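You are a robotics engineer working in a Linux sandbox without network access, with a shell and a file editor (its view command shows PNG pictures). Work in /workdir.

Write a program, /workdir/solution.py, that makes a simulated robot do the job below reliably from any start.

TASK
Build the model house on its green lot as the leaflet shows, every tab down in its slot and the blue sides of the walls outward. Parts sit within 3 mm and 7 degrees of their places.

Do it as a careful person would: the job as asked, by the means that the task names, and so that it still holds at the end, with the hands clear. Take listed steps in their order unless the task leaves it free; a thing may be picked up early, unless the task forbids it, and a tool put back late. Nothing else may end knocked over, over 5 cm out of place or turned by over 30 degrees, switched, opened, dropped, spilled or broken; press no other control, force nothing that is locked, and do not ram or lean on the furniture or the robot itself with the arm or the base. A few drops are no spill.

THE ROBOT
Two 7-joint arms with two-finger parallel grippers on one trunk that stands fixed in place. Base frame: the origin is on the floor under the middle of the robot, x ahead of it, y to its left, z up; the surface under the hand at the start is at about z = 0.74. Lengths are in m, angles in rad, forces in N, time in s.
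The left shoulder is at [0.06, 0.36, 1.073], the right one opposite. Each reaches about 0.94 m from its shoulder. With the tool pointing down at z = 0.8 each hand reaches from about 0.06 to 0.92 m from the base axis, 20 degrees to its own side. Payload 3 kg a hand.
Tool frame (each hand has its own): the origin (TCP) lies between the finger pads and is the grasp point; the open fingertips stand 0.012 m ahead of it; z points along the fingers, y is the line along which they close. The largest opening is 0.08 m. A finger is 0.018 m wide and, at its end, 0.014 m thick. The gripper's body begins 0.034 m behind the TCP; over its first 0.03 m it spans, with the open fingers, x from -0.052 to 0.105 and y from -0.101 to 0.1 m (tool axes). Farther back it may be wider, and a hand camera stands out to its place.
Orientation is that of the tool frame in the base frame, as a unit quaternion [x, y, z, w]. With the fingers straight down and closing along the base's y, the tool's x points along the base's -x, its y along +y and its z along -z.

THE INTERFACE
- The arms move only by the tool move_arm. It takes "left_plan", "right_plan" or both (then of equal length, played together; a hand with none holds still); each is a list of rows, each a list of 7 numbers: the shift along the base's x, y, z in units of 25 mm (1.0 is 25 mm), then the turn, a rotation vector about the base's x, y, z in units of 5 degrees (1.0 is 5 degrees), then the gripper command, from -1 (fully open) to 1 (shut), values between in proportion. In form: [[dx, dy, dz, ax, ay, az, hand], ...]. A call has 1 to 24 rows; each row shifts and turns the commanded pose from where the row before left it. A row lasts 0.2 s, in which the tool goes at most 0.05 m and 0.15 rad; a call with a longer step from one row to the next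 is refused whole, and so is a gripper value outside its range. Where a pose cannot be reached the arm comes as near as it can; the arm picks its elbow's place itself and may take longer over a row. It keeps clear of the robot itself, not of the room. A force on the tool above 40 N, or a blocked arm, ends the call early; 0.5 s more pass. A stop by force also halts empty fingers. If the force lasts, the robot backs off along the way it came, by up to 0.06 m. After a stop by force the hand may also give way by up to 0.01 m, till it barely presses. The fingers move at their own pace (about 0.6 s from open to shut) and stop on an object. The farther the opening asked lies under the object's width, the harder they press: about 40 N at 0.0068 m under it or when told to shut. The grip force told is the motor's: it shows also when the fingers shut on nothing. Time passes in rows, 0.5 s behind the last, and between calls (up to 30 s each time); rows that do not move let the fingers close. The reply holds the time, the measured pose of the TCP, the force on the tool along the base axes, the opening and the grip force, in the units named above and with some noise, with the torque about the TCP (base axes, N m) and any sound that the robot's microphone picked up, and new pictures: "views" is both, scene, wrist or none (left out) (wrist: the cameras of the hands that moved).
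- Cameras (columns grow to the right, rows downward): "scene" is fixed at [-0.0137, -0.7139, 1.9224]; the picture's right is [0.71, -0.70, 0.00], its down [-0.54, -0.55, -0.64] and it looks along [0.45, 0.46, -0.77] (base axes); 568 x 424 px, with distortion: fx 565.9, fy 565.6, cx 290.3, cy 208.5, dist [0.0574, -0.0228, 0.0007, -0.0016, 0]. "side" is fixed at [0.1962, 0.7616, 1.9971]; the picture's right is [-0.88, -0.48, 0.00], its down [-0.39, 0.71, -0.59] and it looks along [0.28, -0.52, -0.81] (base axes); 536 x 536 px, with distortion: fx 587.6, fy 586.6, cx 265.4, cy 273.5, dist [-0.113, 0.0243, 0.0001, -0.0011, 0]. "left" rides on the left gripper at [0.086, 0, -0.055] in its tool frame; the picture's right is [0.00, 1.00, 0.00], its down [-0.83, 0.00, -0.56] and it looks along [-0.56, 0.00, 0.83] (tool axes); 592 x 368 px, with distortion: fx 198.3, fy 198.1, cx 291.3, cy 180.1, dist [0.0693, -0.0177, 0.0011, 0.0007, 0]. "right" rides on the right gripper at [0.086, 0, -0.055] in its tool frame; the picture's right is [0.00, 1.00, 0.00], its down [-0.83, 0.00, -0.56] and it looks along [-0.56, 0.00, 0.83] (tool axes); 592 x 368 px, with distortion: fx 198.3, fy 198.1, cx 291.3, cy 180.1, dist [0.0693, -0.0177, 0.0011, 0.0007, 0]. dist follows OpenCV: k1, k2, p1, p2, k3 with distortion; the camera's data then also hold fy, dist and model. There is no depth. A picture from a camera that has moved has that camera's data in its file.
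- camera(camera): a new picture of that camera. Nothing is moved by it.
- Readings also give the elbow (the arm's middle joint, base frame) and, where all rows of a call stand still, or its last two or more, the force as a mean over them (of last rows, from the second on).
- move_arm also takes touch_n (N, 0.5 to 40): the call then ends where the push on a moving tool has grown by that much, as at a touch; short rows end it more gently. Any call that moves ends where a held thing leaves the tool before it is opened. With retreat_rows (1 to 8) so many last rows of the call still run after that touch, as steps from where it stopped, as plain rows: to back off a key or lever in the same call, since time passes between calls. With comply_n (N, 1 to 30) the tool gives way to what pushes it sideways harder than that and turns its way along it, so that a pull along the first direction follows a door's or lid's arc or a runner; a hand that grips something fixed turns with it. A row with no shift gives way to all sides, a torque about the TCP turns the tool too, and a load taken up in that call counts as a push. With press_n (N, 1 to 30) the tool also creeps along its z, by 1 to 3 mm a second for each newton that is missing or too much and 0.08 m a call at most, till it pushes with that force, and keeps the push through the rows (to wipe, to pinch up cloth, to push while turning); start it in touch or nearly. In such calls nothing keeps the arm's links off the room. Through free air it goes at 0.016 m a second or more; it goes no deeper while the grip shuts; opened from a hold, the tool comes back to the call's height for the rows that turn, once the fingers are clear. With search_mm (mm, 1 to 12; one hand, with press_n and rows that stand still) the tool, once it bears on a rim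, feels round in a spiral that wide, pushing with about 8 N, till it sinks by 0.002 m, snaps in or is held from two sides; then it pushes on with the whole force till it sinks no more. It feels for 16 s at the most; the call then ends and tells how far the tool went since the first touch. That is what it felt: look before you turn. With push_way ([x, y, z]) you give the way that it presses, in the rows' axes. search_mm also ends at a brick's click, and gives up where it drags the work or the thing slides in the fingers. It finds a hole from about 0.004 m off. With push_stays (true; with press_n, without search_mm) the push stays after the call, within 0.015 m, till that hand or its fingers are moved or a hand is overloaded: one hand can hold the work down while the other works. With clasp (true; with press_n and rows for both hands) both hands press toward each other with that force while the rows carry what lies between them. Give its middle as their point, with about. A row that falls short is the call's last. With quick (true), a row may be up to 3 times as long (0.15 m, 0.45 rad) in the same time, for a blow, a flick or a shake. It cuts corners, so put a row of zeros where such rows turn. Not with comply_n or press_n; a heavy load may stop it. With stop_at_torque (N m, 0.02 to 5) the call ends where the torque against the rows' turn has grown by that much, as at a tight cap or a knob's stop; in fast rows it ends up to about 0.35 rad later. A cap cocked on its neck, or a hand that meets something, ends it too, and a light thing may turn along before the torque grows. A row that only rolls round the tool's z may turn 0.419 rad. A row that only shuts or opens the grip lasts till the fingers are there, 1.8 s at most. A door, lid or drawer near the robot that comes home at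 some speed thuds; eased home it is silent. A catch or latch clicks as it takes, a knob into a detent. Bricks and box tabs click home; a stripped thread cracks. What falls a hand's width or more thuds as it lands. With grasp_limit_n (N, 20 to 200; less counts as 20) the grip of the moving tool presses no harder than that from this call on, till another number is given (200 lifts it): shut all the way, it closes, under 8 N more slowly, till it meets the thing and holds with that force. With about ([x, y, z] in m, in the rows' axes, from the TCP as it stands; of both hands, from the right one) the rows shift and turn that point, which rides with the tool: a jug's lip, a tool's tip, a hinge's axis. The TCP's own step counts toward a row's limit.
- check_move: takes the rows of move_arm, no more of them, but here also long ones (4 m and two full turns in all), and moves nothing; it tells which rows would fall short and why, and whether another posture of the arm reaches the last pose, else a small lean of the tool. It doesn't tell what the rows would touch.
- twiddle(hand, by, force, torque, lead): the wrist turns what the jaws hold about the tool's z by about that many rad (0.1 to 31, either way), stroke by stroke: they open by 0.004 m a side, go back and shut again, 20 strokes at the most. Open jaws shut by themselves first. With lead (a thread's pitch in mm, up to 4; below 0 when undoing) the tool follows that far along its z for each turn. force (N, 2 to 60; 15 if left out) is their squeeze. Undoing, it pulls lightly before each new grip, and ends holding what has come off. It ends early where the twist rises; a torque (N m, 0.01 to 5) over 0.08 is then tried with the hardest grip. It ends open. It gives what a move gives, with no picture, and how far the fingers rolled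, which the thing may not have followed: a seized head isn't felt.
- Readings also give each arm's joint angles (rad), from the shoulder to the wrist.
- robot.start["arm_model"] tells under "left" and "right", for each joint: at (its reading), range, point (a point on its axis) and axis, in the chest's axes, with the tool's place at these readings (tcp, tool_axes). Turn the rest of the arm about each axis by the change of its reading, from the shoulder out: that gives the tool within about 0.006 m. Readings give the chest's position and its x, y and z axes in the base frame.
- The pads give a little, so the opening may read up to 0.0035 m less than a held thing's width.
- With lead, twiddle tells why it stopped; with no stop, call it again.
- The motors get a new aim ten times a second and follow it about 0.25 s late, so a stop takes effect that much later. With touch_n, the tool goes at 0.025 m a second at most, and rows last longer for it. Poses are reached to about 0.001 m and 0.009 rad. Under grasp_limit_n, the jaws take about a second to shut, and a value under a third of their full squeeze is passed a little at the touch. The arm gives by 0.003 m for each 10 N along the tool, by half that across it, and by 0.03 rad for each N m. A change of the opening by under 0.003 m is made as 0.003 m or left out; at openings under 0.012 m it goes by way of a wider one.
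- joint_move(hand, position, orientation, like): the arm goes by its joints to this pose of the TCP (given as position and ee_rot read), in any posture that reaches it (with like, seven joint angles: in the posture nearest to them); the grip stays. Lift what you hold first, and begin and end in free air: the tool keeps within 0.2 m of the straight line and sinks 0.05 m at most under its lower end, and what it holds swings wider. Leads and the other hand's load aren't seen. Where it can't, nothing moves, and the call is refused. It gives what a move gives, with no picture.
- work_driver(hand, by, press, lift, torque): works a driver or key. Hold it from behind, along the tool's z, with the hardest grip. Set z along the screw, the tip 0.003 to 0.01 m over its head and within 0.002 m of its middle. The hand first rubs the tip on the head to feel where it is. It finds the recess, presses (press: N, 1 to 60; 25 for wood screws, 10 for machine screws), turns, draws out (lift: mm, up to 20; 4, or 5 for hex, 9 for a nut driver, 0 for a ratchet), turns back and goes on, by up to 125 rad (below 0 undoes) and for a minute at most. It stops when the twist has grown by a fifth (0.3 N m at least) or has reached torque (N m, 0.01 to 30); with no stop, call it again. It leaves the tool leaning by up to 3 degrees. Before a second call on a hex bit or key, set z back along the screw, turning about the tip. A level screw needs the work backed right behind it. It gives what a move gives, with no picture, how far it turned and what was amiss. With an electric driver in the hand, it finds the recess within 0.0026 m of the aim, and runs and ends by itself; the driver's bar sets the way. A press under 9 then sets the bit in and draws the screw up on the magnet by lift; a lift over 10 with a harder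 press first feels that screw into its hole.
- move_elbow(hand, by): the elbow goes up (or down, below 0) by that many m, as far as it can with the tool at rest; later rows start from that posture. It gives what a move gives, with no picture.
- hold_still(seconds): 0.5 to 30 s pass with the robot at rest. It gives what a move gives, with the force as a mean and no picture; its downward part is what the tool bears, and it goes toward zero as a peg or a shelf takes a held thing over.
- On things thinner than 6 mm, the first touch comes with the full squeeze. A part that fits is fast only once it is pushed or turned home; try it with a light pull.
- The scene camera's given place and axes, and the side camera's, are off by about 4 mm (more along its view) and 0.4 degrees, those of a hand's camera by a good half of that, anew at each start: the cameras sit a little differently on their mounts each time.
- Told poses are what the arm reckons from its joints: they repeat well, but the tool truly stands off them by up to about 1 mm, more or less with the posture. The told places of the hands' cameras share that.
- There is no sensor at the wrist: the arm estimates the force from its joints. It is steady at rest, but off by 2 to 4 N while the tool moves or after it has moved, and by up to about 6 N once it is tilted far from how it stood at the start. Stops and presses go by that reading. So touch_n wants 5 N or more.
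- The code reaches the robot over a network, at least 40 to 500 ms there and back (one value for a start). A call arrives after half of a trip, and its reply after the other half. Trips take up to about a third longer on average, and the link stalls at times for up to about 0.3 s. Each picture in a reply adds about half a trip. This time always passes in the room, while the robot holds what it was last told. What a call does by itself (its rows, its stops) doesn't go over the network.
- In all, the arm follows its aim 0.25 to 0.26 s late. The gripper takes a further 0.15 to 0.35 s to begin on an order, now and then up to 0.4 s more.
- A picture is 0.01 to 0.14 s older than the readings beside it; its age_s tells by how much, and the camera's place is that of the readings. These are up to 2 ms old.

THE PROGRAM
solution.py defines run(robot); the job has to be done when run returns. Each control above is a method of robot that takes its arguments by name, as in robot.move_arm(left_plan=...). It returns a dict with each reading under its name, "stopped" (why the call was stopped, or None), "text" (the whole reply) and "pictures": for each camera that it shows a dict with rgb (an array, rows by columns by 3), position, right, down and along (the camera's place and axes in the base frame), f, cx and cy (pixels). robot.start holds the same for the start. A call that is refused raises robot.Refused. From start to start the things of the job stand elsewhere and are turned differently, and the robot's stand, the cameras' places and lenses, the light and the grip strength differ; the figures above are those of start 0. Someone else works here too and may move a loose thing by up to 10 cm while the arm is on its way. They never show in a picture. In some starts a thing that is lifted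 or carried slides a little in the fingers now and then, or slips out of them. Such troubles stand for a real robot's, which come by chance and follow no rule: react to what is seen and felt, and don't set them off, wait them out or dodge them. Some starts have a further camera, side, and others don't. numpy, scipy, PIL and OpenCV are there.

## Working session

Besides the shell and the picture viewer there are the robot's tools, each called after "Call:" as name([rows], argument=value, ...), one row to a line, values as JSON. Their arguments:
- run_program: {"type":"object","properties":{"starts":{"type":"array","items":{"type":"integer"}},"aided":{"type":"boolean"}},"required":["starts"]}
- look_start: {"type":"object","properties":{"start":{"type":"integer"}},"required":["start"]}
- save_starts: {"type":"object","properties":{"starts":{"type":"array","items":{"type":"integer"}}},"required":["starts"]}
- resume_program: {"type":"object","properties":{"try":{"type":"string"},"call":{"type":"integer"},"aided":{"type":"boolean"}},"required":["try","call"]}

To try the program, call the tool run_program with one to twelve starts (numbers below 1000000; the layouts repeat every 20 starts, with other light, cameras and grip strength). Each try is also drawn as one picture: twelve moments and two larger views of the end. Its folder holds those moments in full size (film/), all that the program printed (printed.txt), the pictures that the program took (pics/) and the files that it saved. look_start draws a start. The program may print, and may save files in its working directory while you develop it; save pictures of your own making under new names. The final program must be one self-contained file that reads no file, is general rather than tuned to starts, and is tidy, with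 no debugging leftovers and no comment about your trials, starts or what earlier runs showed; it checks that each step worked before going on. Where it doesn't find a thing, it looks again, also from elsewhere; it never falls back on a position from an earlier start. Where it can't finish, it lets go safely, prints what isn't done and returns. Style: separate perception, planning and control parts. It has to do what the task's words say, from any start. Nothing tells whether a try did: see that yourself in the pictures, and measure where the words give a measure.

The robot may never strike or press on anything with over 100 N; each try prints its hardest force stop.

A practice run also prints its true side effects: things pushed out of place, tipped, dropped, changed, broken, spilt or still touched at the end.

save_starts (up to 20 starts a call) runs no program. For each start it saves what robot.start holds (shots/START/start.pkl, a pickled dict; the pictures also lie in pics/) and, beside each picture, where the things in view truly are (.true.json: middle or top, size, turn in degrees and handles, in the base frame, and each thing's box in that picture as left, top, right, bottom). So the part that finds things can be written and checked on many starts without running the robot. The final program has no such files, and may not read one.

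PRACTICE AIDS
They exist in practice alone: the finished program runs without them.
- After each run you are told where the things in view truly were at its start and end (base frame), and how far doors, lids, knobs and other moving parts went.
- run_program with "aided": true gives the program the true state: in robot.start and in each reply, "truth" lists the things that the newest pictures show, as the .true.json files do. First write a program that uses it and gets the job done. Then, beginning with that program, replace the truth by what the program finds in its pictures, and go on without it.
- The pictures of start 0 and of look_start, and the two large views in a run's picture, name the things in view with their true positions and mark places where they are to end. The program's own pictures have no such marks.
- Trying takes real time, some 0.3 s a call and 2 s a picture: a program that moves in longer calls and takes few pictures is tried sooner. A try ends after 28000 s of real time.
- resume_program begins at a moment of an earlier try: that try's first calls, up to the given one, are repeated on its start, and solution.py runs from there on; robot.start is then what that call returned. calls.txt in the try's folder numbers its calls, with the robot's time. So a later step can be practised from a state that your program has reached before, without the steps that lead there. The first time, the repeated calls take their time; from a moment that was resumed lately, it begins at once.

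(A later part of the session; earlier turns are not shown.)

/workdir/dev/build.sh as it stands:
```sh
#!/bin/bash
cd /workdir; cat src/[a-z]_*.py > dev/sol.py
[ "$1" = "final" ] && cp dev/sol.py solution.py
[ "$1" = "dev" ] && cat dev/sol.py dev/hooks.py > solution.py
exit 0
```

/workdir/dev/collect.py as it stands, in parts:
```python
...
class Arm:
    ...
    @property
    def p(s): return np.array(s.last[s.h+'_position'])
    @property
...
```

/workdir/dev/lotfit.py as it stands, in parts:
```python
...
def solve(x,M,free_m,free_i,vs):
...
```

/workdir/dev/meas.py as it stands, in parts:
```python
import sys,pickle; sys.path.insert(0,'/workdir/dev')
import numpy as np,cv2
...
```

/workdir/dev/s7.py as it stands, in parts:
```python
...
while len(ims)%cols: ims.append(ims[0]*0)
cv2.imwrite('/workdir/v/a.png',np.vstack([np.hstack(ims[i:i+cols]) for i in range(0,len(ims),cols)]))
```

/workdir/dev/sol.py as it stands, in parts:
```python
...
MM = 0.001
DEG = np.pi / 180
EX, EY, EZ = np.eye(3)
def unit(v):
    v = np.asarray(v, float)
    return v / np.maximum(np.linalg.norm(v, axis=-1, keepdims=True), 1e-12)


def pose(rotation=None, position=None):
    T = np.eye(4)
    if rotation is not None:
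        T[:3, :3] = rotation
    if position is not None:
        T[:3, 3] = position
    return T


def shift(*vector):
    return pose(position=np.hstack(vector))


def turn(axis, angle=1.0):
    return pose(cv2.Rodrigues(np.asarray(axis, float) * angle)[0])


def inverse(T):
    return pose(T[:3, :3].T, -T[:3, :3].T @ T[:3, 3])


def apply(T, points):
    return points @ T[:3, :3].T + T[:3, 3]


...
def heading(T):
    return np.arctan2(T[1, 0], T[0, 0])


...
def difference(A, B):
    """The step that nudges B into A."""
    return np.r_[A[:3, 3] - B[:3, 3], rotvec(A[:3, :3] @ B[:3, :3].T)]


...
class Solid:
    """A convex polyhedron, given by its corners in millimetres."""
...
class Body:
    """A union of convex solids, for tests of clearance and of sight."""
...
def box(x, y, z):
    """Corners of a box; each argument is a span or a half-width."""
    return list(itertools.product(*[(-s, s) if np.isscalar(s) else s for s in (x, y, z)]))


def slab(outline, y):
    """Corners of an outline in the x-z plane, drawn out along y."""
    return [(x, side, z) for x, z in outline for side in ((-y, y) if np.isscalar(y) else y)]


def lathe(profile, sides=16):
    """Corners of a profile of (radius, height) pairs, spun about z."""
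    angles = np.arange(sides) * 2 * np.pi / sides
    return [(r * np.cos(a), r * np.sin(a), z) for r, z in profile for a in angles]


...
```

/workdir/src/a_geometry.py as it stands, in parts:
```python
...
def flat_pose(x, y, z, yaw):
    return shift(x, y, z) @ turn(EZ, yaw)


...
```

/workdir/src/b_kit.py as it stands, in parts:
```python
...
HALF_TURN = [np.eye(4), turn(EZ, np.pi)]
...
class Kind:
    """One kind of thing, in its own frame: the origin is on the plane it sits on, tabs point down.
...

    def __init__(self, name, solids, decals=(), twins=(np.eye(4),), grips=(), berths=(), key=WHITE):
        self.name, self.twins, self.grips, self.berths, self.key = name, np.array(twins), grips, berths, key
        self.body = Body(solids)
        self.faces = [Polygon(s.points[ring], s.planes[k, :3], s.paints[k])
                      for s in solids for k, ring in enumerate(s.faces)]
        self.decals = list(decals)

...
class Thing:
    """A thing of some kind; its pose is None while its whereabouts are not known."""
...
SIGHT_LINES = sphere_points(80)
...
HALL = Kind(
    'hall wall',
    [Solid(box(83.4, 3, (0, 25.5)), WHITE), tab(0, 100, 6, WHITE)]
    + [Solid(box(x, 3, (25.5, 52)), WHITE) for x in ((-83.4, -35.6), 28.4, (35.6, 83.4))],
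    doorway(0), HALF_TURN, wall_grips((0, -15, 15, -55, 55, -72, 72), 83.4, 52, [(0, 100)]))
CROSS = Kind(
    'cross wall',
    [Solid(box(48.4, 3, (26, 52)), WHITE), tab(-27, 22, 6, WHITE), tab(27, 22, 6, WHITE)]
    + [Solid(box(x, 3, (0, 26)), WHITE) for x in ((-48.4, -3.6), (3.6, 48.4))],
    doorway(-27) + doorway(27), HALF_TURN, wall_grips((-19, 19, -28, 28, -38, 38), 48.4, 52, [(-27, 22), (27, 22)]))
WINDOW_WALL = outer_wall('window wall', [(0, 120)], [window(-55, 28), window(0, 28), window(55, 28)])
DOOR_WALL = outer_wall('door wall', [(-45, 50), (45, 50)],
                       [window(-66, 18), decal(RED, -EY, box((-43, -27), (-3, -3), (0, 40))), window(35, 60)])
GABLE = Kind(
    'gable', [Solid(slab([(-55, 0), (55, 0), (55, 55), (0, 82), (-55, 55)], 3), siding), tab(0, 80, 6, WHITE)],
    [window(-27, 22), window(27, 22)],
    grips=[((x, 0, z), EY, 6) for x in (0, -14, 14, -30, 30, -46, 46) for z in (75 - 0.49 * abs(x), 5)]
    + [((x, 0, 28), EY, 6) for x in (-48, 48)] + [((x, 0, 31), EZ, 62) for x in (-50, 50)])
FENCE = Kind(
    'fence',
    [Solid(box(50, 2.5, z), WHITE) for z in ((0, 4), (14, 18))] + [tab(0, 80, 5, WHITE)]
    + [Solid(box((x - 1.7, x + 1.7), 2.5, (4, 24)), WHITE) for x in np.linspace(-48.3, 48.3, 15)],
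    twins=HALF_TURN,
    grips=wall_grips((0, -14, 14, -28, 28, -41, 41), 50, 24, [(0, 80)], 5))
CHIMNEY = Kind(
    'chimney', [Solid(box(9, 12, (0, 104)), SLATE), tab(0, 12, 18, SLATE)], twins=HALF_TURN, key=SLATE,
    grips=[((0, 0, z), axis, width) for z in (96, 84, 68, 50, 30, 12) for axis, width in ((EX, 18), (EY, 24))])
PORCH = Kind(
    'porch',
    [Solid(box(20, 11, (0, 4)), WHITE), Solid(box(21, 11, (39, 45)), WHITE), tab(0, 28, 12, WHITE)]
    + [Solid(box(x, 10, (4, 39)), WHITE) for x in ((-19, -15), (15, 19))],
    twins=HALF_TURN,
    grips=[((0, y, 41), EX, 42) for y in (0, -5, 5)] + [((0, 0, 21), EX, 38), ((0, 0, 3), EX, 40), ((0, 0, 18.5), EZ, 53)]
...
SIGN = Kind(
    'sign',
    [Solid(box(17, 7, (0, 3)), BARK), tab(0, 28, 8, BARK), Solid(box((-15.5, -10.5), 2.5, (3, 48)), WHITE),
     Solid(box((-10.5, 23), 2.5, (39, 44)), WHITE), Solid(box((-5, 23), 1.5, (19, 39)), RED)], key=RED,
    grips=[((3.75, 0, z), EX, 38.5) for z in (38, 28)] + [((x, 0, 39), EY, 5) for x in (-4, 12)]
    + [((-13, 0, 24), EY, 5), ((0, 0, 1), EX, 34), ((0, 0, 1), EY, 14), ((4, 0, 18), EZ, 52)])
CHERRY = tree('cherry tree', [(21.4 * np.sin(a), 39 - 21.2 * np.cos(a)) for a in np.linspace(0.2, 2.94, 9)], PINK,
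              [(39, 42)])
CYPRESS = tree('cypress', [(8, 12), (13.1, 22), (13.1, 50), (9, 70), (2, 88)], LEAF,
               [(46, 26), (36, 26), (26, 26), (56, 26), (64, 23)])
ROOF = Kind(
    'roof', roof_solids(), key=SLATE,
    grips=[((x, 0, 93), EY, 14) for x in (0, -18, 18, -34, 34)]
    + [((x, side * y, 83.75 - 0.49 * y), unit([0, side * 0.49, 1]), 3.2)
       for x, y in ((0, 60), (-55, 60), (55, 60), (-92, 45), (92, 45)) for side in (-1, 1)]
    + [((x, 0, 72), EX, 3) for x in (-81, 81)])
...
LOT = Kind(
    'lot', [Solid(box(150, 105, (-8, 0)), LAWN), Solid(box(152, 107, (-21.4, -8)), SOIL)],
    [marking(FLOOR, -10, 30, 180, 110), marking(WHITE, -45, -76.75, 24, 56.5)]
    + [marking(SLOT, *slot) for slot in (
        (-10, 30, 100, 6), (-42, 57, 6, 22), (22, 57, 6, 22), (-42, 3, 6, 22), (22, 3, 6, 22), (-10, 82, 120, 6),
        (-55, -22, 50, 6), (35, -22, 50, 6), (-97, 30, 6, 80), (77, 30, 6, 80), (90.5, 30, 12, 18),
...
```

```bash
cd /workdir && cat >> src/b_kit.py <<'E'

# The robot's own shape. The hand is in the tool frame; a finger's frame is on its pad; the wrist's
# z is the sixth joint's axis; a limb's z runs from its far joint back to its near one.
PALM = Kind('hand', [Solid(corners, ANYTHING) for corners in (
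    box(17, 101, (-100, -34)), box(17, 60, (-34, -34)) + box(32, 45, (-105, -85)), box((-52, -17), 16, (-80, -45)),
    box((76, 110), 15, (-84, -50)), slab([(30, -100), (30, -84), (80, -64), (80, -84)], 15),
    lathe([(46, -260), (46, -105)], 10), lathe([(88, -156), (88, -112)], 10))], spacing=8 * MM)
FINGER = Kind('finger', [Solid(corners, ANYTHING) for corners in (
    box(9, (0, 14), (-6, 12)), box(9, (0, 14), (-6, -6)) + box(10.5, (10, 26), (-22, -22)),
    box(10.5, (10, 26), (-34, -22)))], spacing=4 * MM)
WRIST = Kind('wrist', [Solid(lathe([(40, -110), (60, -55), (60, 55), (40, 110)], 10), ANYTHING)], spacing=20 * MM)
LIMB = Kind('limb', [Solid(lathe([(55, 0), (68, 120), (68, 400), (40, 450)], 10), ANYTHING)], spacing=20 * MM)

CAMERA_ON_TOOL = pose(np.array([[0, 1, 0], [-0.8263, 0, -0.5631], [-0.5631, 0, 0.8263]]).T, [0.086, 0, -0.055])


def fingers(tool, opening):
    return [Thing(FINGER, tool @ side @ shift(0, opening / 2, 0)) for side in HALF_TURN]
E
python - <<'E'
s=open('/workdir/src/b_kit.py').read()
s=s.replace("berths=(), key=WHITE):","berths=(), key=WHITE,\n                 spacing=5 * MM):").replace("self.body = Body(solids)","self.body = Body(solids, spacing)")
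open('/workdir/src/b_kit.py','w').write(s)
E
cat > src/c_perception.py <<'E'


# =============================================================================================
# Perception
# =============================================================================================

TABLE_SPAN = np.array([[0.22, -0.68], [1.2, 0.68]])

# A colour is told relative to the table's: the logarithm of its brightness, and of its red and
# its blue over its green. Each paint is a mixture of (share, three means, three spreads).
PAINT_COLOURS = {
    TABLE: [(1.0, -0.1, 0, 0, 0.2, 0.02, 0.03)],
    WHITE: [(1.0, 0.2, 0.04, -0.08, 0.3, 0.03, 0.04)],
    BLUE: [(1.0, -0.7, -0.4, 0.15, 0.3, 0.1, 0.1)],
    GLASS: [(1.0, -1, 0, 0, 0.4, 0.1, 0.1)],
    RED: [(1.0, -0.7, 0.8, 0, 0.3, 0.2, 0.1)],
    WOOD: [(1.0, -0.1, 0.2, -0.4, 0.4, 0.05, 0.1)],
    FLOOR: [(1.0, -0.1, 0.35, -0.45, 0.3, 0.05, 0.1)],
    LAWN: [(1.0, -0.4, -0.24, -0.6, 0.3, 0.05, 0.1)],
    SOIL: [(1.0, -1.2, 0.2, -0.3, 0.3, 0.1, 0.1)],
    SLOT: [(1.0, -1.4, 0.1, -0.2, 0.3, 0.1, 0.1)],
    SLATE: [(1.0, -0.7, 0, 0, 0.3, 0.03, 0.03)],
    PINK: [(1.0, 0.1, 0.5, 0.1, 0.3, 0.1, 0.1)],
    LEAF: [(1.0, -0.9, -0.3, -0.4, 0.3, 0.1, 0.1)],
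    BARK: [(1.0, -0.9, 0.3, -0.3, 0.3, 0.1, 0.1)],
    PAPER: [(1.0, 0.2, 0.04, -0.1, 0.3, 0.03, 0.04)],
}
COLOUR_LOW, COLOUR_STEP = np.array([-2.2, -0.8, -1.1]), np.array([0.06, 0.016, 0.016])
COLOUR_BINS = np.array([52, 120, 100])
DARK_FLOOR = 8.0


def colour_odds():
    """For every paint, the log-likelihood of every quantised colour over that of a stray one."""
    axes = [low + step * (np.arange(bins) + 0.5) for low, step, bins in zip(COLOUR_LOW, COLOUR_STEP, COLOUR_BINS)]
    odds = np.zeros((len(PAINT_COLOURS) + 1, COLOUR_BINS.prod()), np.float32)
    for paint, mixture in PAINT_COLOURS.items():
        density = 0
        for share, *numbers in mixture:
            bells = [np.exp(-0.5 * ((axis - mean) / spread) ** 2) / (2.507 * spread)
                     for axis, mean, spread in zip(axes, numbers[:3], numbers[3:])]
            density = density + share * np.einsum('i,j,k->ijk', *bells).ravel()
        odds[paint] = np.log(density + 0.1)
    return odds


def typical_tone(mixture):
    _, light, red, blue = mixture[0][:4]
    return np.exp(light - (red + blue) / 3 + np.array([red, 0, blue]))


COLOUR_ODDS = colour_odds()
PAINT_TONES = np.array([np.ones(3)] + [typical_tone(PAINT_COLOURS[paint]) for paint in sorted(PAINT_COLOURS)])


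def colour_of(logs):
    return np.stack([logs.mean(-1), logs[..., 0] - logs[..., 1], logs[..., 2] - logs[..., 1]], -1)


class Canvas:
    """What a pinhole camera would see of the known things: the paint and 1 / depth of each pixel."""

    def __init__(self, lens, paint, nearness):
        self.lens, self.paint, self.nearness = lens, paint, nearness

    def copy(self):
        return Canvas(self.lens, self.paint.copy(), self.nearness.copy())

    def draw(self, things, camera):
        for thing in things:
            relative = inverse(camera) @ thing.pose
            eye = inverse(relative)[:3, 3]
            for lift, patches in ((1.0, thing.kind.faces), (1.0001, thing.kind.decals)):
                for patch in patches:
                    distance = (patch.points[0] - eye) @ patch.normal
                    if distance < -1e-5:
                        plane = relative[:3, :3] @ patch.normal * (lift / distance)
                        self.fill(apply(relative, patch.points), plane, patch.paint)
        return self

    def fill(self, points, plane, paint):
        nearest, farthest = points[:, 2].min(), points[:, 2].max()
        if nearest < 0.01:
            return
        focal, centre = self.lens
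        pixels = points[:, :2] / points[:, 2:] * focal + centre
        x0, y0 = np.maximum(pixels.min(0), 0).astype(int)
        x1, y1 = np.minimum(pixels.max(0) + 2, self.paint.shape[::-1]).astype(int)
        if x1 <= x0 or y1 <= y0:
            return
        mask = np.zeros((y1 - y0, x1 - x0), np.uint8)
        cv2.fillConvexPoly(mask, np.round((pixels - (x0, y0)) * 16).astype(np.int32), 1, shift=4)
        nearness = ((np.arange(x0, x1) - centre[0]) * (plane[0] / focal) + plane[2]
                    + (np.arange(y0, y1)[:, None] - centre[1]) * (plane[1] / focal))
        nearness = np.clip(nearness, 1 / farthest, 1.0001 / nearest)
        front = (mask > 0) & (nearness > self.nearness[y0:y1, x0:x1])
        self.nearness[y0:y1, x0:x1][front] = nearness[front]
        self.paint[y0:y1, x0:x1][front] = paint


class Eye:
    """What has been learnt about one hand's camera: its true place on the mount, and its colour cast."""

    def __init__(self):
        self.mount = np.eye(4)
        self.table_colour = None


class View:
    """One picture of a hand's camera, undistorted, with its colours told relative to the table's."""

    def __init__(self, eye, picture, robot_parts, table_height):
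        self.eye, self.slack, self.table_height = eye, np.eye(4), table_height
        axes = np.array([picture['right'], picture['down'], picture['along']]).T
        self.told = pose(Rotation.from_matrix(axes).as_matrix(), picture['position'])
        self.focal, self.centre = picture['f'], np.array([picture['cx'], picture['cy']]) - 0.5
        self.size = np.array(picture['rgb'].shape[1::-1])
        lenses = [np.array([[self.focal, 0, self.centre[0]], [0, focal_y, self.centre[1]], [0, 0, 1]])
                  for focal_y in (picture.get('fy', self.focal), self.focal)]
        maps = cv2.initUndistortRectifyMap(lenses[0], np.array(picture.get('dist', [0.0] * 5), float), None,
                                           lenses[1], tuple(self.size), cv2.CV_32FC1)
        rgb = cv2.remap(np.ascontiguousarray(picture['rgb']), *maps, cv2.INTER_CUBIC)
        self.blind = self.blind_spots(maps, robot_parts)
        self.rgb = cv2.GaussianBlur(rgb, (0, 0), 0.6)
        logs = np.log(self.rgb.astype(np.float32) + DARK_FLOOR)
        self.table_colour = self.balance(logs)
        bins = ((colour_of(logs - self.table_colour) - COLOUR_LOW) / COLOUR_STEP).astype(np.int32)
        self.code = np.ravel_multi_index(np.moveaxis(bins, -1, 0), COLOUR_BINS, mode='clip').astype(np.int32)
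        self.backdrop = self.odds = None

    @property
    def camera(self):
        return self.told @ self.eye.mount @ self.slack

    def blank(self):
        shape = self.size[::-1]
        return Canvas((self.focal, self.centre), np.zeros(shape, np.uint8), np.full(shape, 0.1, np.float32))

    def blind_spots(self, maps, robot_parts):
        """Pixels that show the robot itself or lie outside the picture."""
        hidden = self.blank().draw(robot_parts, self.camera).nearness > 0.1
        hidden |= (maps[0] < 0) | (maps[0] > self.size[0] - 1) | (maps[1] < 0) | (maps[1] > 0.92 * self.size[1])
        hidden[[0, -1]] = hidden[:, [0, -1]] = True
        return cv2.dilate(hidden.astype(np.uint8), np.ones((7, 7), np.uint8)) > 0

    def table(self):
        """The canvas of the bare table."""
        canvas, camera = self.blank(), self.camera.astype(np.float32)
        across, down = [((np.arange(n) - c) / self.focal).astype(np.float32) for n, c in zip(self.size, self.centre)]
        rays = [row[0] * across + row[1] * down[:, None] + row[2] for row in camera[:3]]
        nearness = np.maximum(rays[2] / np.float32(self.table_height - camera[2, 3]), 0.1)
        canvas.paint[:] = TABLE
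        for k in (0, 1):
            reach = camera[k, 3] + rays[k] / nearness
            canvas.paint[(reach < TABLE_SPAN[0, k]) | (reach > TABLE_SPAN[1, k])] = ANYTHING
        canvas.nearness[:] = nearness
        return canvas

    def balance(self, logs):
        """The table's colour in this picture: the commonest grey where the table ought to be."""
        logs = logs[::3, ::3][((self.table().paint == TABLE) & ~self.blind)[::3, ::3]]
        colours, known = colour_of(logs), self.eye.table_colour
        if len(logs) < 300:
            return np.full(3, 4.9) if known is None else known
        cast = np.median(colours[:, 1:], 0) if known is None else colour_of(known)[1:]
        for tolerance in (0.04, 0.03, 0.02):
            grey = (np.abs(colours[:, 1:] - cast) < tolerance).all(1) & (colours[:, 0] > 4.1)
            if grey.sum() < 300:
                return np.median(logs, 0) if known is None else known
            if known is None:
                cast = np.median(colours[grey, 1:], 0)
        tint = np.array([cast[0], 0, cast[1]])
        self.eye.table_colour = np.percentile(colours[grey, 0], 65) + tint - tint.mean()
        return self.eye.table_colour

    def expect(self, things):
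        """Take these things as known, so that only what they don't explain counts as evidence."""
        self.backdrop = self.table().draw([thing for thing in things if thing.pose is not None], self.camera)
        self.backdrop.nearness[self.blind] = 1000
        self.odds = COLOUR_ODDS[self.backdrop.paint, self.code]

    def pixels(self, local):
        """Pixel places of points in the camera's frame."""
        return local[..., :2] * (self.focal / np.maximum(local[..., 2:], 1e-3)) + self.centre

    def index(self, pixels):
        """Flat indices of pixel places; what falls outside lands on the blind border."""
        columns = np.clip(pixels[..., 0] + 0.5, 0, self.size[0] - 1).astype(np.int32)
        return np.clip(pixels[..., 1] + 0.5, 0, self.size[1] - 1).astype(np.int32) * self.size[0] + columns

    def evidence(self, local, paints):
        """How much better these paints explain the picture at these points, and which are in sight."""
        index = self.index(self.pixels(local))
        in_sight = (local[..., 2] > 0.02) & (self.backdrop.nearness.take(index) * (local[..., 2] - 2 * MM) < 1)
        gain = COLOUR_ODDS.take(paints * COLOUR_ODDS.shape[1] + self.code.take(index)) - self.odds.take(index)
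        return np.clip(gain, -3, 3) * in_sight, in_sight


def colour_scores(kind, poses, views, samples):
    """For each pose: the evidence summed over the pixels the thing would cover, and their number."""
    skin = kind.skin
    points, normals, paints = skin.point[:samples], skin.normal[:samples], skin.paint[:samples]
    scores, covered = np.zeros((2, len(poses)))
    for view in views:
        relative = (inverse(view.camera) @ poses).astype(np.float32)
        axes, origins = relative[:, :3, :3], relative[:, None, :3, 3]
        local = points @ axes.transpose(0, 2, 1) + origins
        eyes = -(origins @ axes)[:, 0]
        facing = eyes @ normals.T - (points * normals).sum(1)
        seen = skin.seen[((eyes - kind.body.middle) @ SIGHT_LINES.T).argmax(1), :samples]
        own_lines = SIGHT_LINES[((eyes - kind.body.middle) @ SIGHT_LINES.T).argmax(1)] @ normals.T < 0.05
        gain, in_sight = view.evidence(local, paints)
        area = np.maximum(facing, 0) * ((seen | own_lines) & in_sight) / np.maximum(local[..., 2], 0.02) ** 3
        area *= view.focal ** 2 * skin.area / len(points)
        scores += (gain * area).sum(1)
        covered += area.sum(1)
    return scores, covered


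def match_edges(view, thing, canvas, reach):
    """Look across each edge of the thing that is in sight for the edge in the picture, up to `reach` px off."""
    edge, relative = thing.kind.outline, inverse(view.camera) @ thing.pose
    to_eye = inverse(relative)[:3, 3] - edge.point
    contour = (to_eye * edge.beyond).sum(1) <= 0
    local = apply(relative, edge.point)
    live = np.flatnonzero(((to_eye * edge.normal).sum(1) > 0) & (contour | ~edge.rounded) & (local[:, 2] > 0.02))
    local = local[live]
    pixels = view.pixels(local)
    stroke = view.pixels(local + edge.tangent[live] @ relative[:3, :3].T * edge.length[live, None]) - pixels
    outward = unit(stroke[:, ::-1] * (-1, 1))
    inner, outer = view.index(pixels - 1.0 * outward), view.index(pixels + 2.0 * outward)
    nearness = np.maximum(canvas.nearness.take(inner), canvas.nearness.take(outer))
    clear = (nearness * (local[:, 2] - 6 * MM) < 1) & (canvas.paint.take(inner) == edge.paint[live])
    live, local, pixels, outward, outer = live[clear], local[clear], pixels[clear], outward[clear], outer[clear]
    if not len(live):
        return None
    offsets = np.arange(-reach - 1, reach + 1.01, 0.5)
    places = (pixels[:, None] + offsets[:, None] * outward[:, None]).astype(np.float32)
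    profile = cv2.remap(view.rgb, places, None, cv2.INTER_LINEAR) * np.exp(-view.table_colour)
    slope = profile[:, 3:] + profile[:, 2:-1] - profile[:, 1:-2] - profile[:, :-3]
    offsets = (offsets[3:] + offsets[:-3]) / 2
    contrast = PAINT_TONES[canvas.paint.take(outer)] - PAINT_TONES[edge.paint[live]]
    strength = np.maximum((slope * unit(contrast)[:, None]).sum(2), 0.6 * np.linalg.norm(slope, axis=2))
    before, peak, after = strength[:, :-2], strength[:, 1:-1], strength[:, 2:]
    merit = np.where((peak >= before) & (peak > after), np.sqrt(peak), 0) * np.exp(-0.7 * (offsets[1:-1] / reach) ** 2)
    best = np.arange(len(live)), merit.argmax(1)
    miss = offsets[1:-1][best[1]] + 0.25 * (before - after)[best] / np.minimum((before + after - 2 * peak)[best], -1e-6)
    push = np.c_[outward, -(outward * local[:, :2]).sum(1) / local[:, 2]] * (view.focal / local[:, 2:])
    return SimpleNamespace(
        point=apply(view.camera, local), push=push @ view.camera[:3, :3].T, miss=np.clip(miss, -reach, reach),
        sure=np.clip(peak[best] / 0.1 - 0.3, 0, 1) * (merit[best] > 0),
        weight=np.linalg.norm(stroke[clear], axis=1) * np.where(contour[live], 1, 0.5)
        * np.where(contrast.any(1), 1, 0.4))


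class Freedom:
    """A small unknown motion in a given frame, and how far it is expected to go (mm, degrees)."""

    def __init__(self, frame, shifts, turns):
        self.frame, self.step = frame, np.zeros(6)
        self.spread = np.r_[np.broadcast_to(shifts, 3) * MM, np.broadcast_to(turns, 3) * DEG]

    @property
    def motion(self):
        return shift(self.step[:3]) @ turn(self.step[3:])

    def moved(self, T):
        return self.frame @ self.motion @ inverse(self.frame) @ T


def leverage(frame, edges):
    """How each matched edge moves in the picture with a small motion in this frame."""
    return np.c_[edges.push @ frame[:3, :3], np.cross(edges.point - frame[:3, 3], edges.push) @ frame[:3, :3]]


def adjust(fits, views, reaches=(4, 3, 2, 2), slacks=None, mounts=None):
    """Fit things to the edges in the views, whose backdrops must leave them out.

    fits, slacks and mounts give a Freedom for each thing, view and eye that may move.
    """
    slacks, mounts = slacks or {}, mounts or {}
    freedoms = [*fits.values(), *slacks.values(), *mounts.values()]
    columns = {id(freedom): slice(6 * k, 6 * k + 6) for k, freedom in enumerate(freedoms)}
    stiffness = np.concatenate([freedom.spread for freedom in freedoms]) ** -2.0
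    starts = {thing: thing.pose for thing in fits}
    for reach in reaches:
        rows, misses, weights = [np.zeros((0, len(stiffness)))], [[]], [[]]
        for view in views:
            canvas = view.backdrop.copy().draw(fits, view.camera)
            for thing, freedom in fits.items():
                edges = match_edges(view, thing, canvas, reach)
                if edges is None:
                    continue
                row = np.zeros((len(edges.miss), len(stiffness)))
                row[:, columns[id(freedom)]] = leverage(freedom.frame @ freedom.motion, edges)
                for wobble in (slacks.get(view), mounts.get(view.eye)):
                    if wobble:
                        row[:, columns[id(wobble)]] = -leverage(view.camera, edges)
                rows.append(row)
                misses.append(edges.miss)
                weights.append(edges.sure * edges.weight * 0.7)
        rows, misses, weights = np.vstack(rows), np.concatenate(misses), np.concatenate(weights)
        steps, change = np.concatenate([freedom.step for freedom in freedoms]), np.zeros(len(stiffness))
        for tolerance in (0.6 * reach, 0.4 * reach, 0.25 * reach):
            weighted = rows.T * (weights / (1 + ((misses - rows @ change) / tolerance) ** 2))
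            change = np.linalg.solve(weighted @ rows + np.diag(stiffness), weighted @ misses - stiffness * steps)
        for freedom in freedoms:
            freedom.step = freedom.step + change[columns[id(freedom)]]
        for thing, freedom in fits.items():
            thing.pose = freedom.moved(starts[thing])
        for view, freedom in slacks.items():
            view.slack = freedom.motion
        for eye, freedom in mounts.items():
            eye.mount = freedom.motion


def judge(thing, views):
    """How well the thing at its pose explains the views, whose backdrops must leave it out."""
    (score,), (covered,) = colour_scores(thing.kind, thing.pose[None], views, None)
    length = found = 0
    for view in views:
        edges = match_edges(view, thing, view.backdrop.copy().draw([thing], view.camera), 2)
        if edges is not None:
            length += edges.weight.sum()
            found += edges.weight @ (edges.sure * np.exp(-0.5 * (edges.miss / 0.8) ** 2))
    return SimpleNamespace(score=score + 12 * (found - 0.45 * length), covered=covered,
                           colour=score / max(covered, 1), edges=found / max(length, 1))
E
dev/build.sh; cat > dev/data.py <<'E'
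import pickle,sys,time
sys.path.insert(0,'/workdir/dev')
from sol import *
import sol
np.set_printoptions(precision=2,suppress=True,linewidth=170)
KINDS=[LOT,HALL,CROSS,CROSS,WINDOW_WALL,DOOR_WALL,GABLE,GABLE,FENCE,CHIMNEY,PORCH,CYPRESS,CYPRESS,CHERRY,SIGN,ROOF]
def tool_of(rd,h): return pose(Rotation.from_quat(rd[h+'_ee_rot']).as_matrix(),rd[h+'_position'])
def load(s):
    TT,AM,L=pickle.load(open(f'/workdir/runs/007_start{s}/log.pkl','rb'))
    eyes={h:Eye() for h in('left','right')}; V=[]
    for tag,h,rd,p in L:
        p=dict(p); p['rgb']=cv2.imdecode(p['rgb'],1); o='left' if h=='right' else 'right'
        parts=fingers(tool_of(rd,h),rd[h+'_gripper_width'])+fingers(tool_of(rd,o),.08)+[Thing(PALM,tool_of(rd,o))]
        v=View(eyes[h],p,parts,.74); v.tag=tag; v.hand=h; V.append(v)
    things=[]
    for k,t in zip(KINDS,TT):
        R=turn(EZ,t['yaw']*DEG); T=shift(t['centre'])@R@shift(-k.body.middle); th=Thing(k,T); th.truth=t; things.append(th)
    return eyes,V,things
def overlay(v,things,scale=1,box=None):
    v.expect([]); c=v.backdrop.copy().draw([t for t in things if t.pose is not None],v.camera)
    im=cv2.resize(v.rgb[:,:,::-1],None,fx=scale,fy=scale,interpolation=cv2.INTER_CUBIC)
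    for t in things:
        if t.pose is None: continue
        e=match_edges(v,t,c,2)
        if e is None: continue
        px=v.pixels(apply(inverse(v.camera),e.point))
        for p,m,s in zip(px,e.miss,e.sure):
            q=((p+.5)*scale-.5).round().astype(int)
            if 0<=q[0]<im.shape[1] and 0<=q[1]<im.shape[0]: im[q[1],q[0]]=(0,255,255) if abs(m)<1 and s>.5 else (0,0,255)
    if box is not None:
        c=(v.pixels(apply(inverse(v.camera),box[0]))*scale); im=cv2.getRectSubPix(im,box[1],tuple(np.round(c)+(np.array(box[1])%2==0)*.5))
    return im[::-1,::-1].copy()
def sheet(ims,cols,name='/workdir/v/a.png'):
    ims=list(ims)
    while len(ims)%cols: ims.append(ims[0]*0)
    cv2.imwrite(name,np.vstack([np.hstack(ims[i:i+cols]) for i in range(0,len(ims),cols)]))
def rectify(v,T,xr,yr,res,grid=10,ax=(0,1),off=0):
    a=np.arange(xr[0],xr[1],res); b=np.arange(yr[1],yr[0],-res); A,B=np.meshgrid(a,b); X=np.full(A.shape+(3,),off*MM); X[...,ax[0]]=A*MM; X[...,ax[1]]=B*MM
    p=v.pixels(apply(inverse(v.camera)@T,X)).astype(np.float32); im=cv2.remap(v.rgb,p,None,cv2.INTER_CUBIC)[:,:,::-1].copy()
    if grid:
        ov=im.copy()
        for g in range(int(np.ceil(xr[0]/grid))*grid,int(xr[1]),grid):
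            x=int(round((g-xr[0])/res)); cv2.line(ov,(x,0),(x,im.shape[0]),(0,255,255),1)
            if g%(2*grid)==0: cv2.putText(im,str(g),(x+1,12),0,0.4,(0,0,255),1)
        for g in range(int(np.ceil(yr[0]/grid))*grid,int(yr[1]),grid):
            y=int(round((yr[1]-g)/res)); cv2.line(ov,(0,y),(im.shape[1],y),(0,255,255),1)
            if g%(2*grid)==0: cv2.putText(im,str(g),(1,y-1),0,0.4,(0,0,255),1)
        im=cv2.addWeighted(im,0.75,ov,0.25,0)
    return im
def calibrate(eyes,V,things):
    lot=things[0]; W=V[:14]
    for v in W: v.expect([t for t in things[1:] if t.truth['tilt']<5])
    m={e:Freedom(np.eye(4),(2,2,4),.35) for e in eyes.values()}
    adjust({lot:Freedom(lot.pose,(5,5,2),(.1,.1,3))},W,(6,5,4,3,2,2),{v:Freedom(np.eye(4),.3,.08) for v in W},m)
    return m
E
cat > dev/t1.py <<'E'
from data import *
for s in (0,4):
    t=time.time(); eyes,V,things=load(s); t1=time.time(); m=calibrate(eyes,V,things); lot=things[0]
    print(s,lot.pose[:3,3]*1e3,heading(lot.pose)/DEG,[f.step*1e3 for f in m.values()],judge(lot,V[8:14]),t1-t,time.time()-t1)
    print(np.std([difference(v.slack,np.eye(4))*1e3 for v in V[:14]],0))
sheet([overlay(V[i],things) for i in (8,12,14,1)],2)
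E
cd dev; python t1.py; python -c "
import pickle;ps,offs,intr=pickle.load(open('cal005.pkl','rb'));print(offs.round(1)[[0,2]])"
```

```text
0 [565.8   73.86 761.93] 11.670711344478187 [array([ 0.81, -1.26, -3.71, -1.12, -0.9 ,  0.29]), array([-0.59,  0.08, -0.56,  2.84,  1.03,  1.48])] namespace(score=np.float64(834714.7403841233), covered=np.float64(280872.7265625), colour=np.float64(2.70614473431569), edges=np.float64(0.9394453881512099)) 0.7794253826141357 0.5099670886993408
[0.22 0.08 0.19 0.45 1.28 0.51]
4 [622.21  37.21 761.82] -176.00774805886044 [array([ 0.22,  0.32, -1.88, -2.99,  1.83,  1.3 ]), array([-1.29, -0.49, -0.8 ,  0.76, -1.85, -2.47])] namespace(score=np.float64(839579.0294252279), covered=np.float64(281069.0625), colour=np.float64(2.7369860443552017), edges=np.float64(0.9244965894345337)) 0.842432975769043 0.44428491592407227
[0.15 0.14 0.14 0.44 0.48 0.38]
[[[ 0.7 -0.6 -3.9  1.7 -0.6  0.2]
  [-0.1  0.1 -1.1  5.   1.6  0.9]]

 [[ 0.2  1.2 -2.3  0.1  1.   3.7]
  [-1.  -0.1 -0.9  3.4 -2.9 -0.8]]]
```

View /workdir/v/a.png

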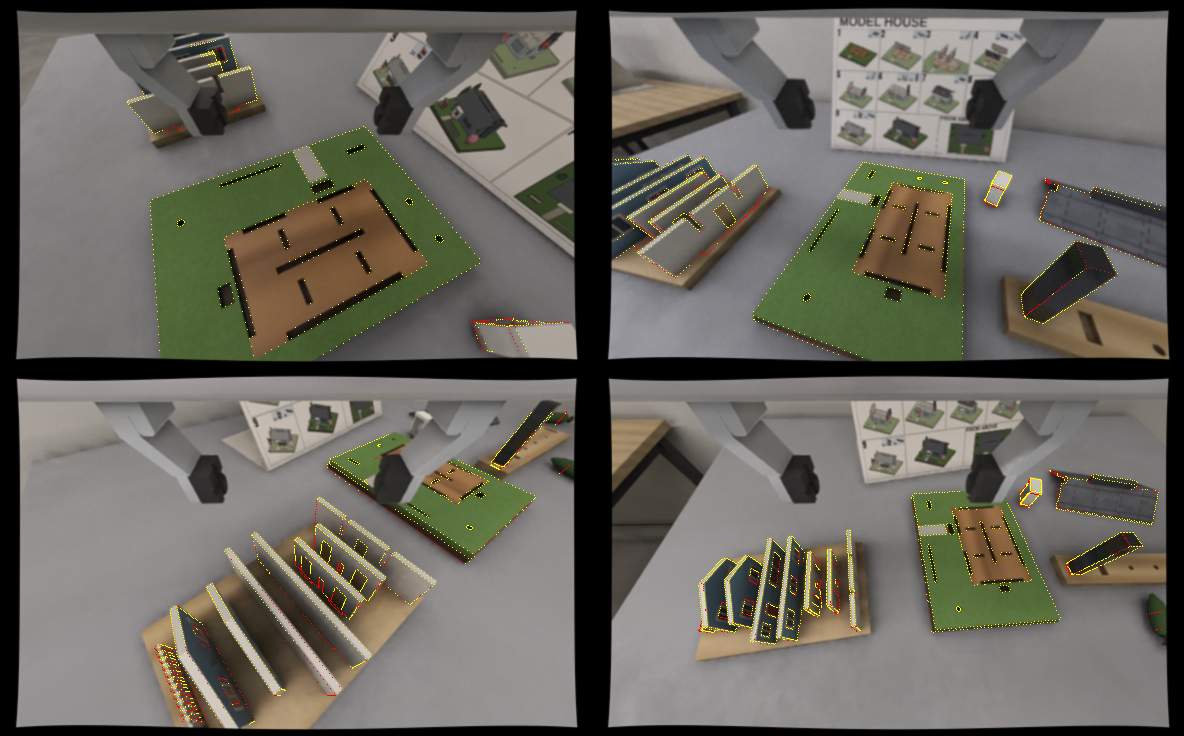

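```bash
cd /workdir/dev && cat > t2.py <<'E'
from data import *
eyes,V,things=load(0); calibrate(eyes,V,things)
rack=flat_pose(*((things[1].pose[:3,3]+things[8].pose[:3,3])/2)[:2],.7563,heading(things[1].pose))
strip=flat_pose(*things[9].pose[:2,3],.7563,heading(things[9].pose))
a=[rectify(V[i],rack,(-110,110),(-170,170),.6,20) for i in (14,15,7)]
b=[rectify(V[i],strip,(-40,290),(-50,50),.6,20) for i in (16,17)]
A=np.hstack(a); B=np.hstack(b); w=min(A.shape[1],B.shape[1])
ws=[]
for k,i in ((4,15),(5,15),(6,15)):
    ws.append(rectify(V[i],things[k].pose,(-90,90),(-10,85),.49,10,(0,2),-3))
C=np.hstack(ws); w=min(w,C.shape[1])
cv2.imwrite('../v/a.png',np.vstack([A[:,:w],B[:,:w],C[:,:w]]))
E
python t2.py
```

```text
(no output)
```

View /workdir/v/a.png

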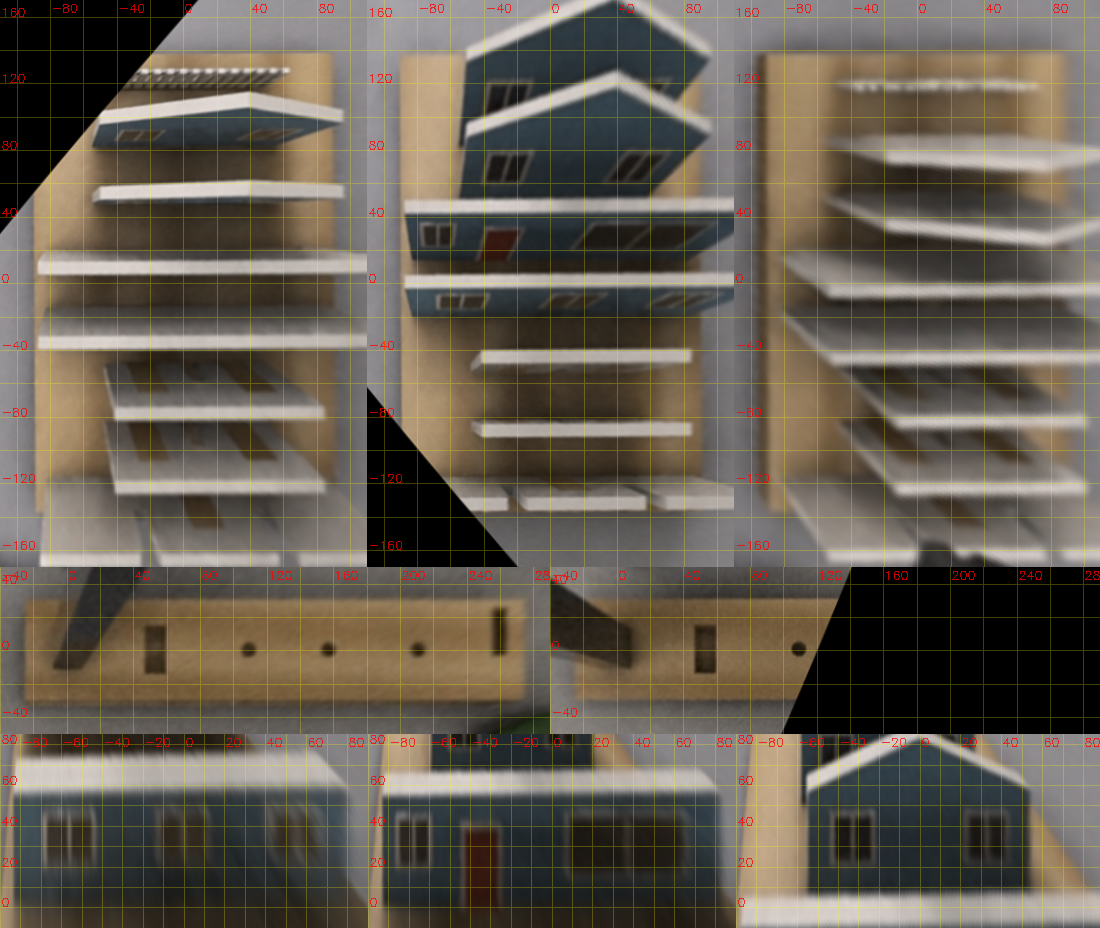

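```bash
cd /workdir/dev && cat > t2.py <<'E'
from data import *
ims=[]
for s in (0,4,9):
    eyes,V,things=load(s); calibrate(eyes,V,things)
    T=shift(0,0,.74); st=[]
    for v in V[:8]:
        im=rectify(v,T,(100,1400),(-850,850),3.2,0).astype(np.float32); keep=v.rgb; v.rgb=np.repeat((~v.blind).astype(np.uint8)[...,None]*255,3,2); m=rectify(v,T,(100,1400),(-850,850),3.2,0)<128; v.rgb=keep
        im[m]=np.nan; st.append(im)
    im=np.nan_to_num(np.nanmean(st,0)).astype(np.uint8)
    for g in range(200,1400,100): x=int((g-100)/3.2); im[:,x]=im[:,x]*.7+(0,70,70); cv2.putText(im,str(g//100),(x,12),0,.4,(0,0,255))
    for g in range(-800,850,100): y=int((850-g)/3.2); im[y]=im[y]*.7+(0,70,70); cv2.putText(im,str(g//100),(0,y),0,.4,(0,0,255))
    ims.append(im)
    if s==0: V0=V
A=np.hstack(ims); B=np.hstack([V0[i].rgb[::-1,::-1,::-1] for i in (9,5)]); A=A[:,:B.shape[1]]
cv2.imwrite('../v/a.png',np.vstack([A,B]))
E
python t2.py 2>/dev/null
```

```text
(no output)
```

View /workdir/v/a.png

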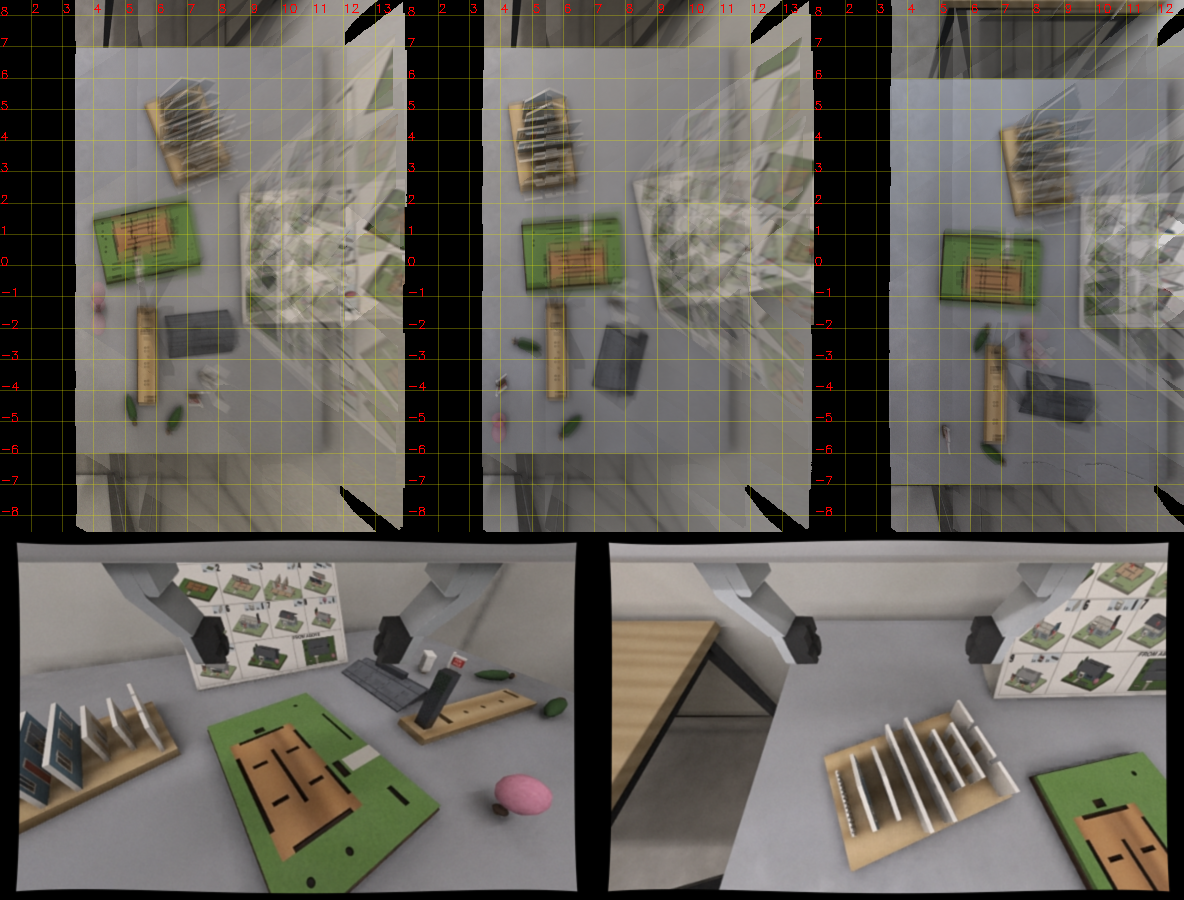

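```bash
cd /workdir/dev && cat > t2.py <<'E'
from data import *
from scipy.optimize import minimize
eyes,V,things=load(0); calibrate(eyes,V,things)
def pl(p): return flat_pose(p[0],p[1],.74,p[2])@turn(EY,p[3])
def cost(p):
    st=[]
    for v in (V[0],V[1],V[2],V[3],V[9]):
        im=rectify(v,pl(p),(-190,190),(10,200),2,0,(1,2)).astype(np.float32).mean(2); keep=v.rgb; v.rgb=v.m; m=rectify(v,pl(p),(-190,190),(10,200),2,0,(1,2))[...,0]<128; v.rgb=keep
        im=cv2.GaussianBlur(im,(0,0),1.5); im[m]=np.nan; st.append(im/np.nanmean(im))
    return np.nanmean(np.nanstd(st,0))
for v in V: v.m=np.repeat((~v.blind).astype(np.uint8)[...,None]*255,3,2)
best=min(((cost([x,.02,.03,t*DEG]),x,t) for x in (.87,.875,.88) for t in range(10,50,3)))
r=minimize(cost,[best[1],.02,.03,best[2]*DEG],method='Nelder-Mead',options=dict(maxfev=150)); print(best,r.x*[1e3,1e3,57.3,57.3])
a=[rectify(V[i],pl(r.x),(-260,260),(-20,340),.9,20,(1,2)) for i in (9,12)]
b=[rectify(V[i],flat_pose(r.x[0],r.x[1],.74,r.x[2]),(-60,460),(-40,320),.9,20,(0,2),o) for i,o in ((5,210),(4,-210))]
cv2.imwrite('../v/a.png',np.vstack([np.hstack(a),np.hstack(b)]))
E
python t2.py 2>/dev/null
```

```text
(np.float32(0.035624962), 0.87, 28) [861.78  21.24   1.57  29.99]
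```

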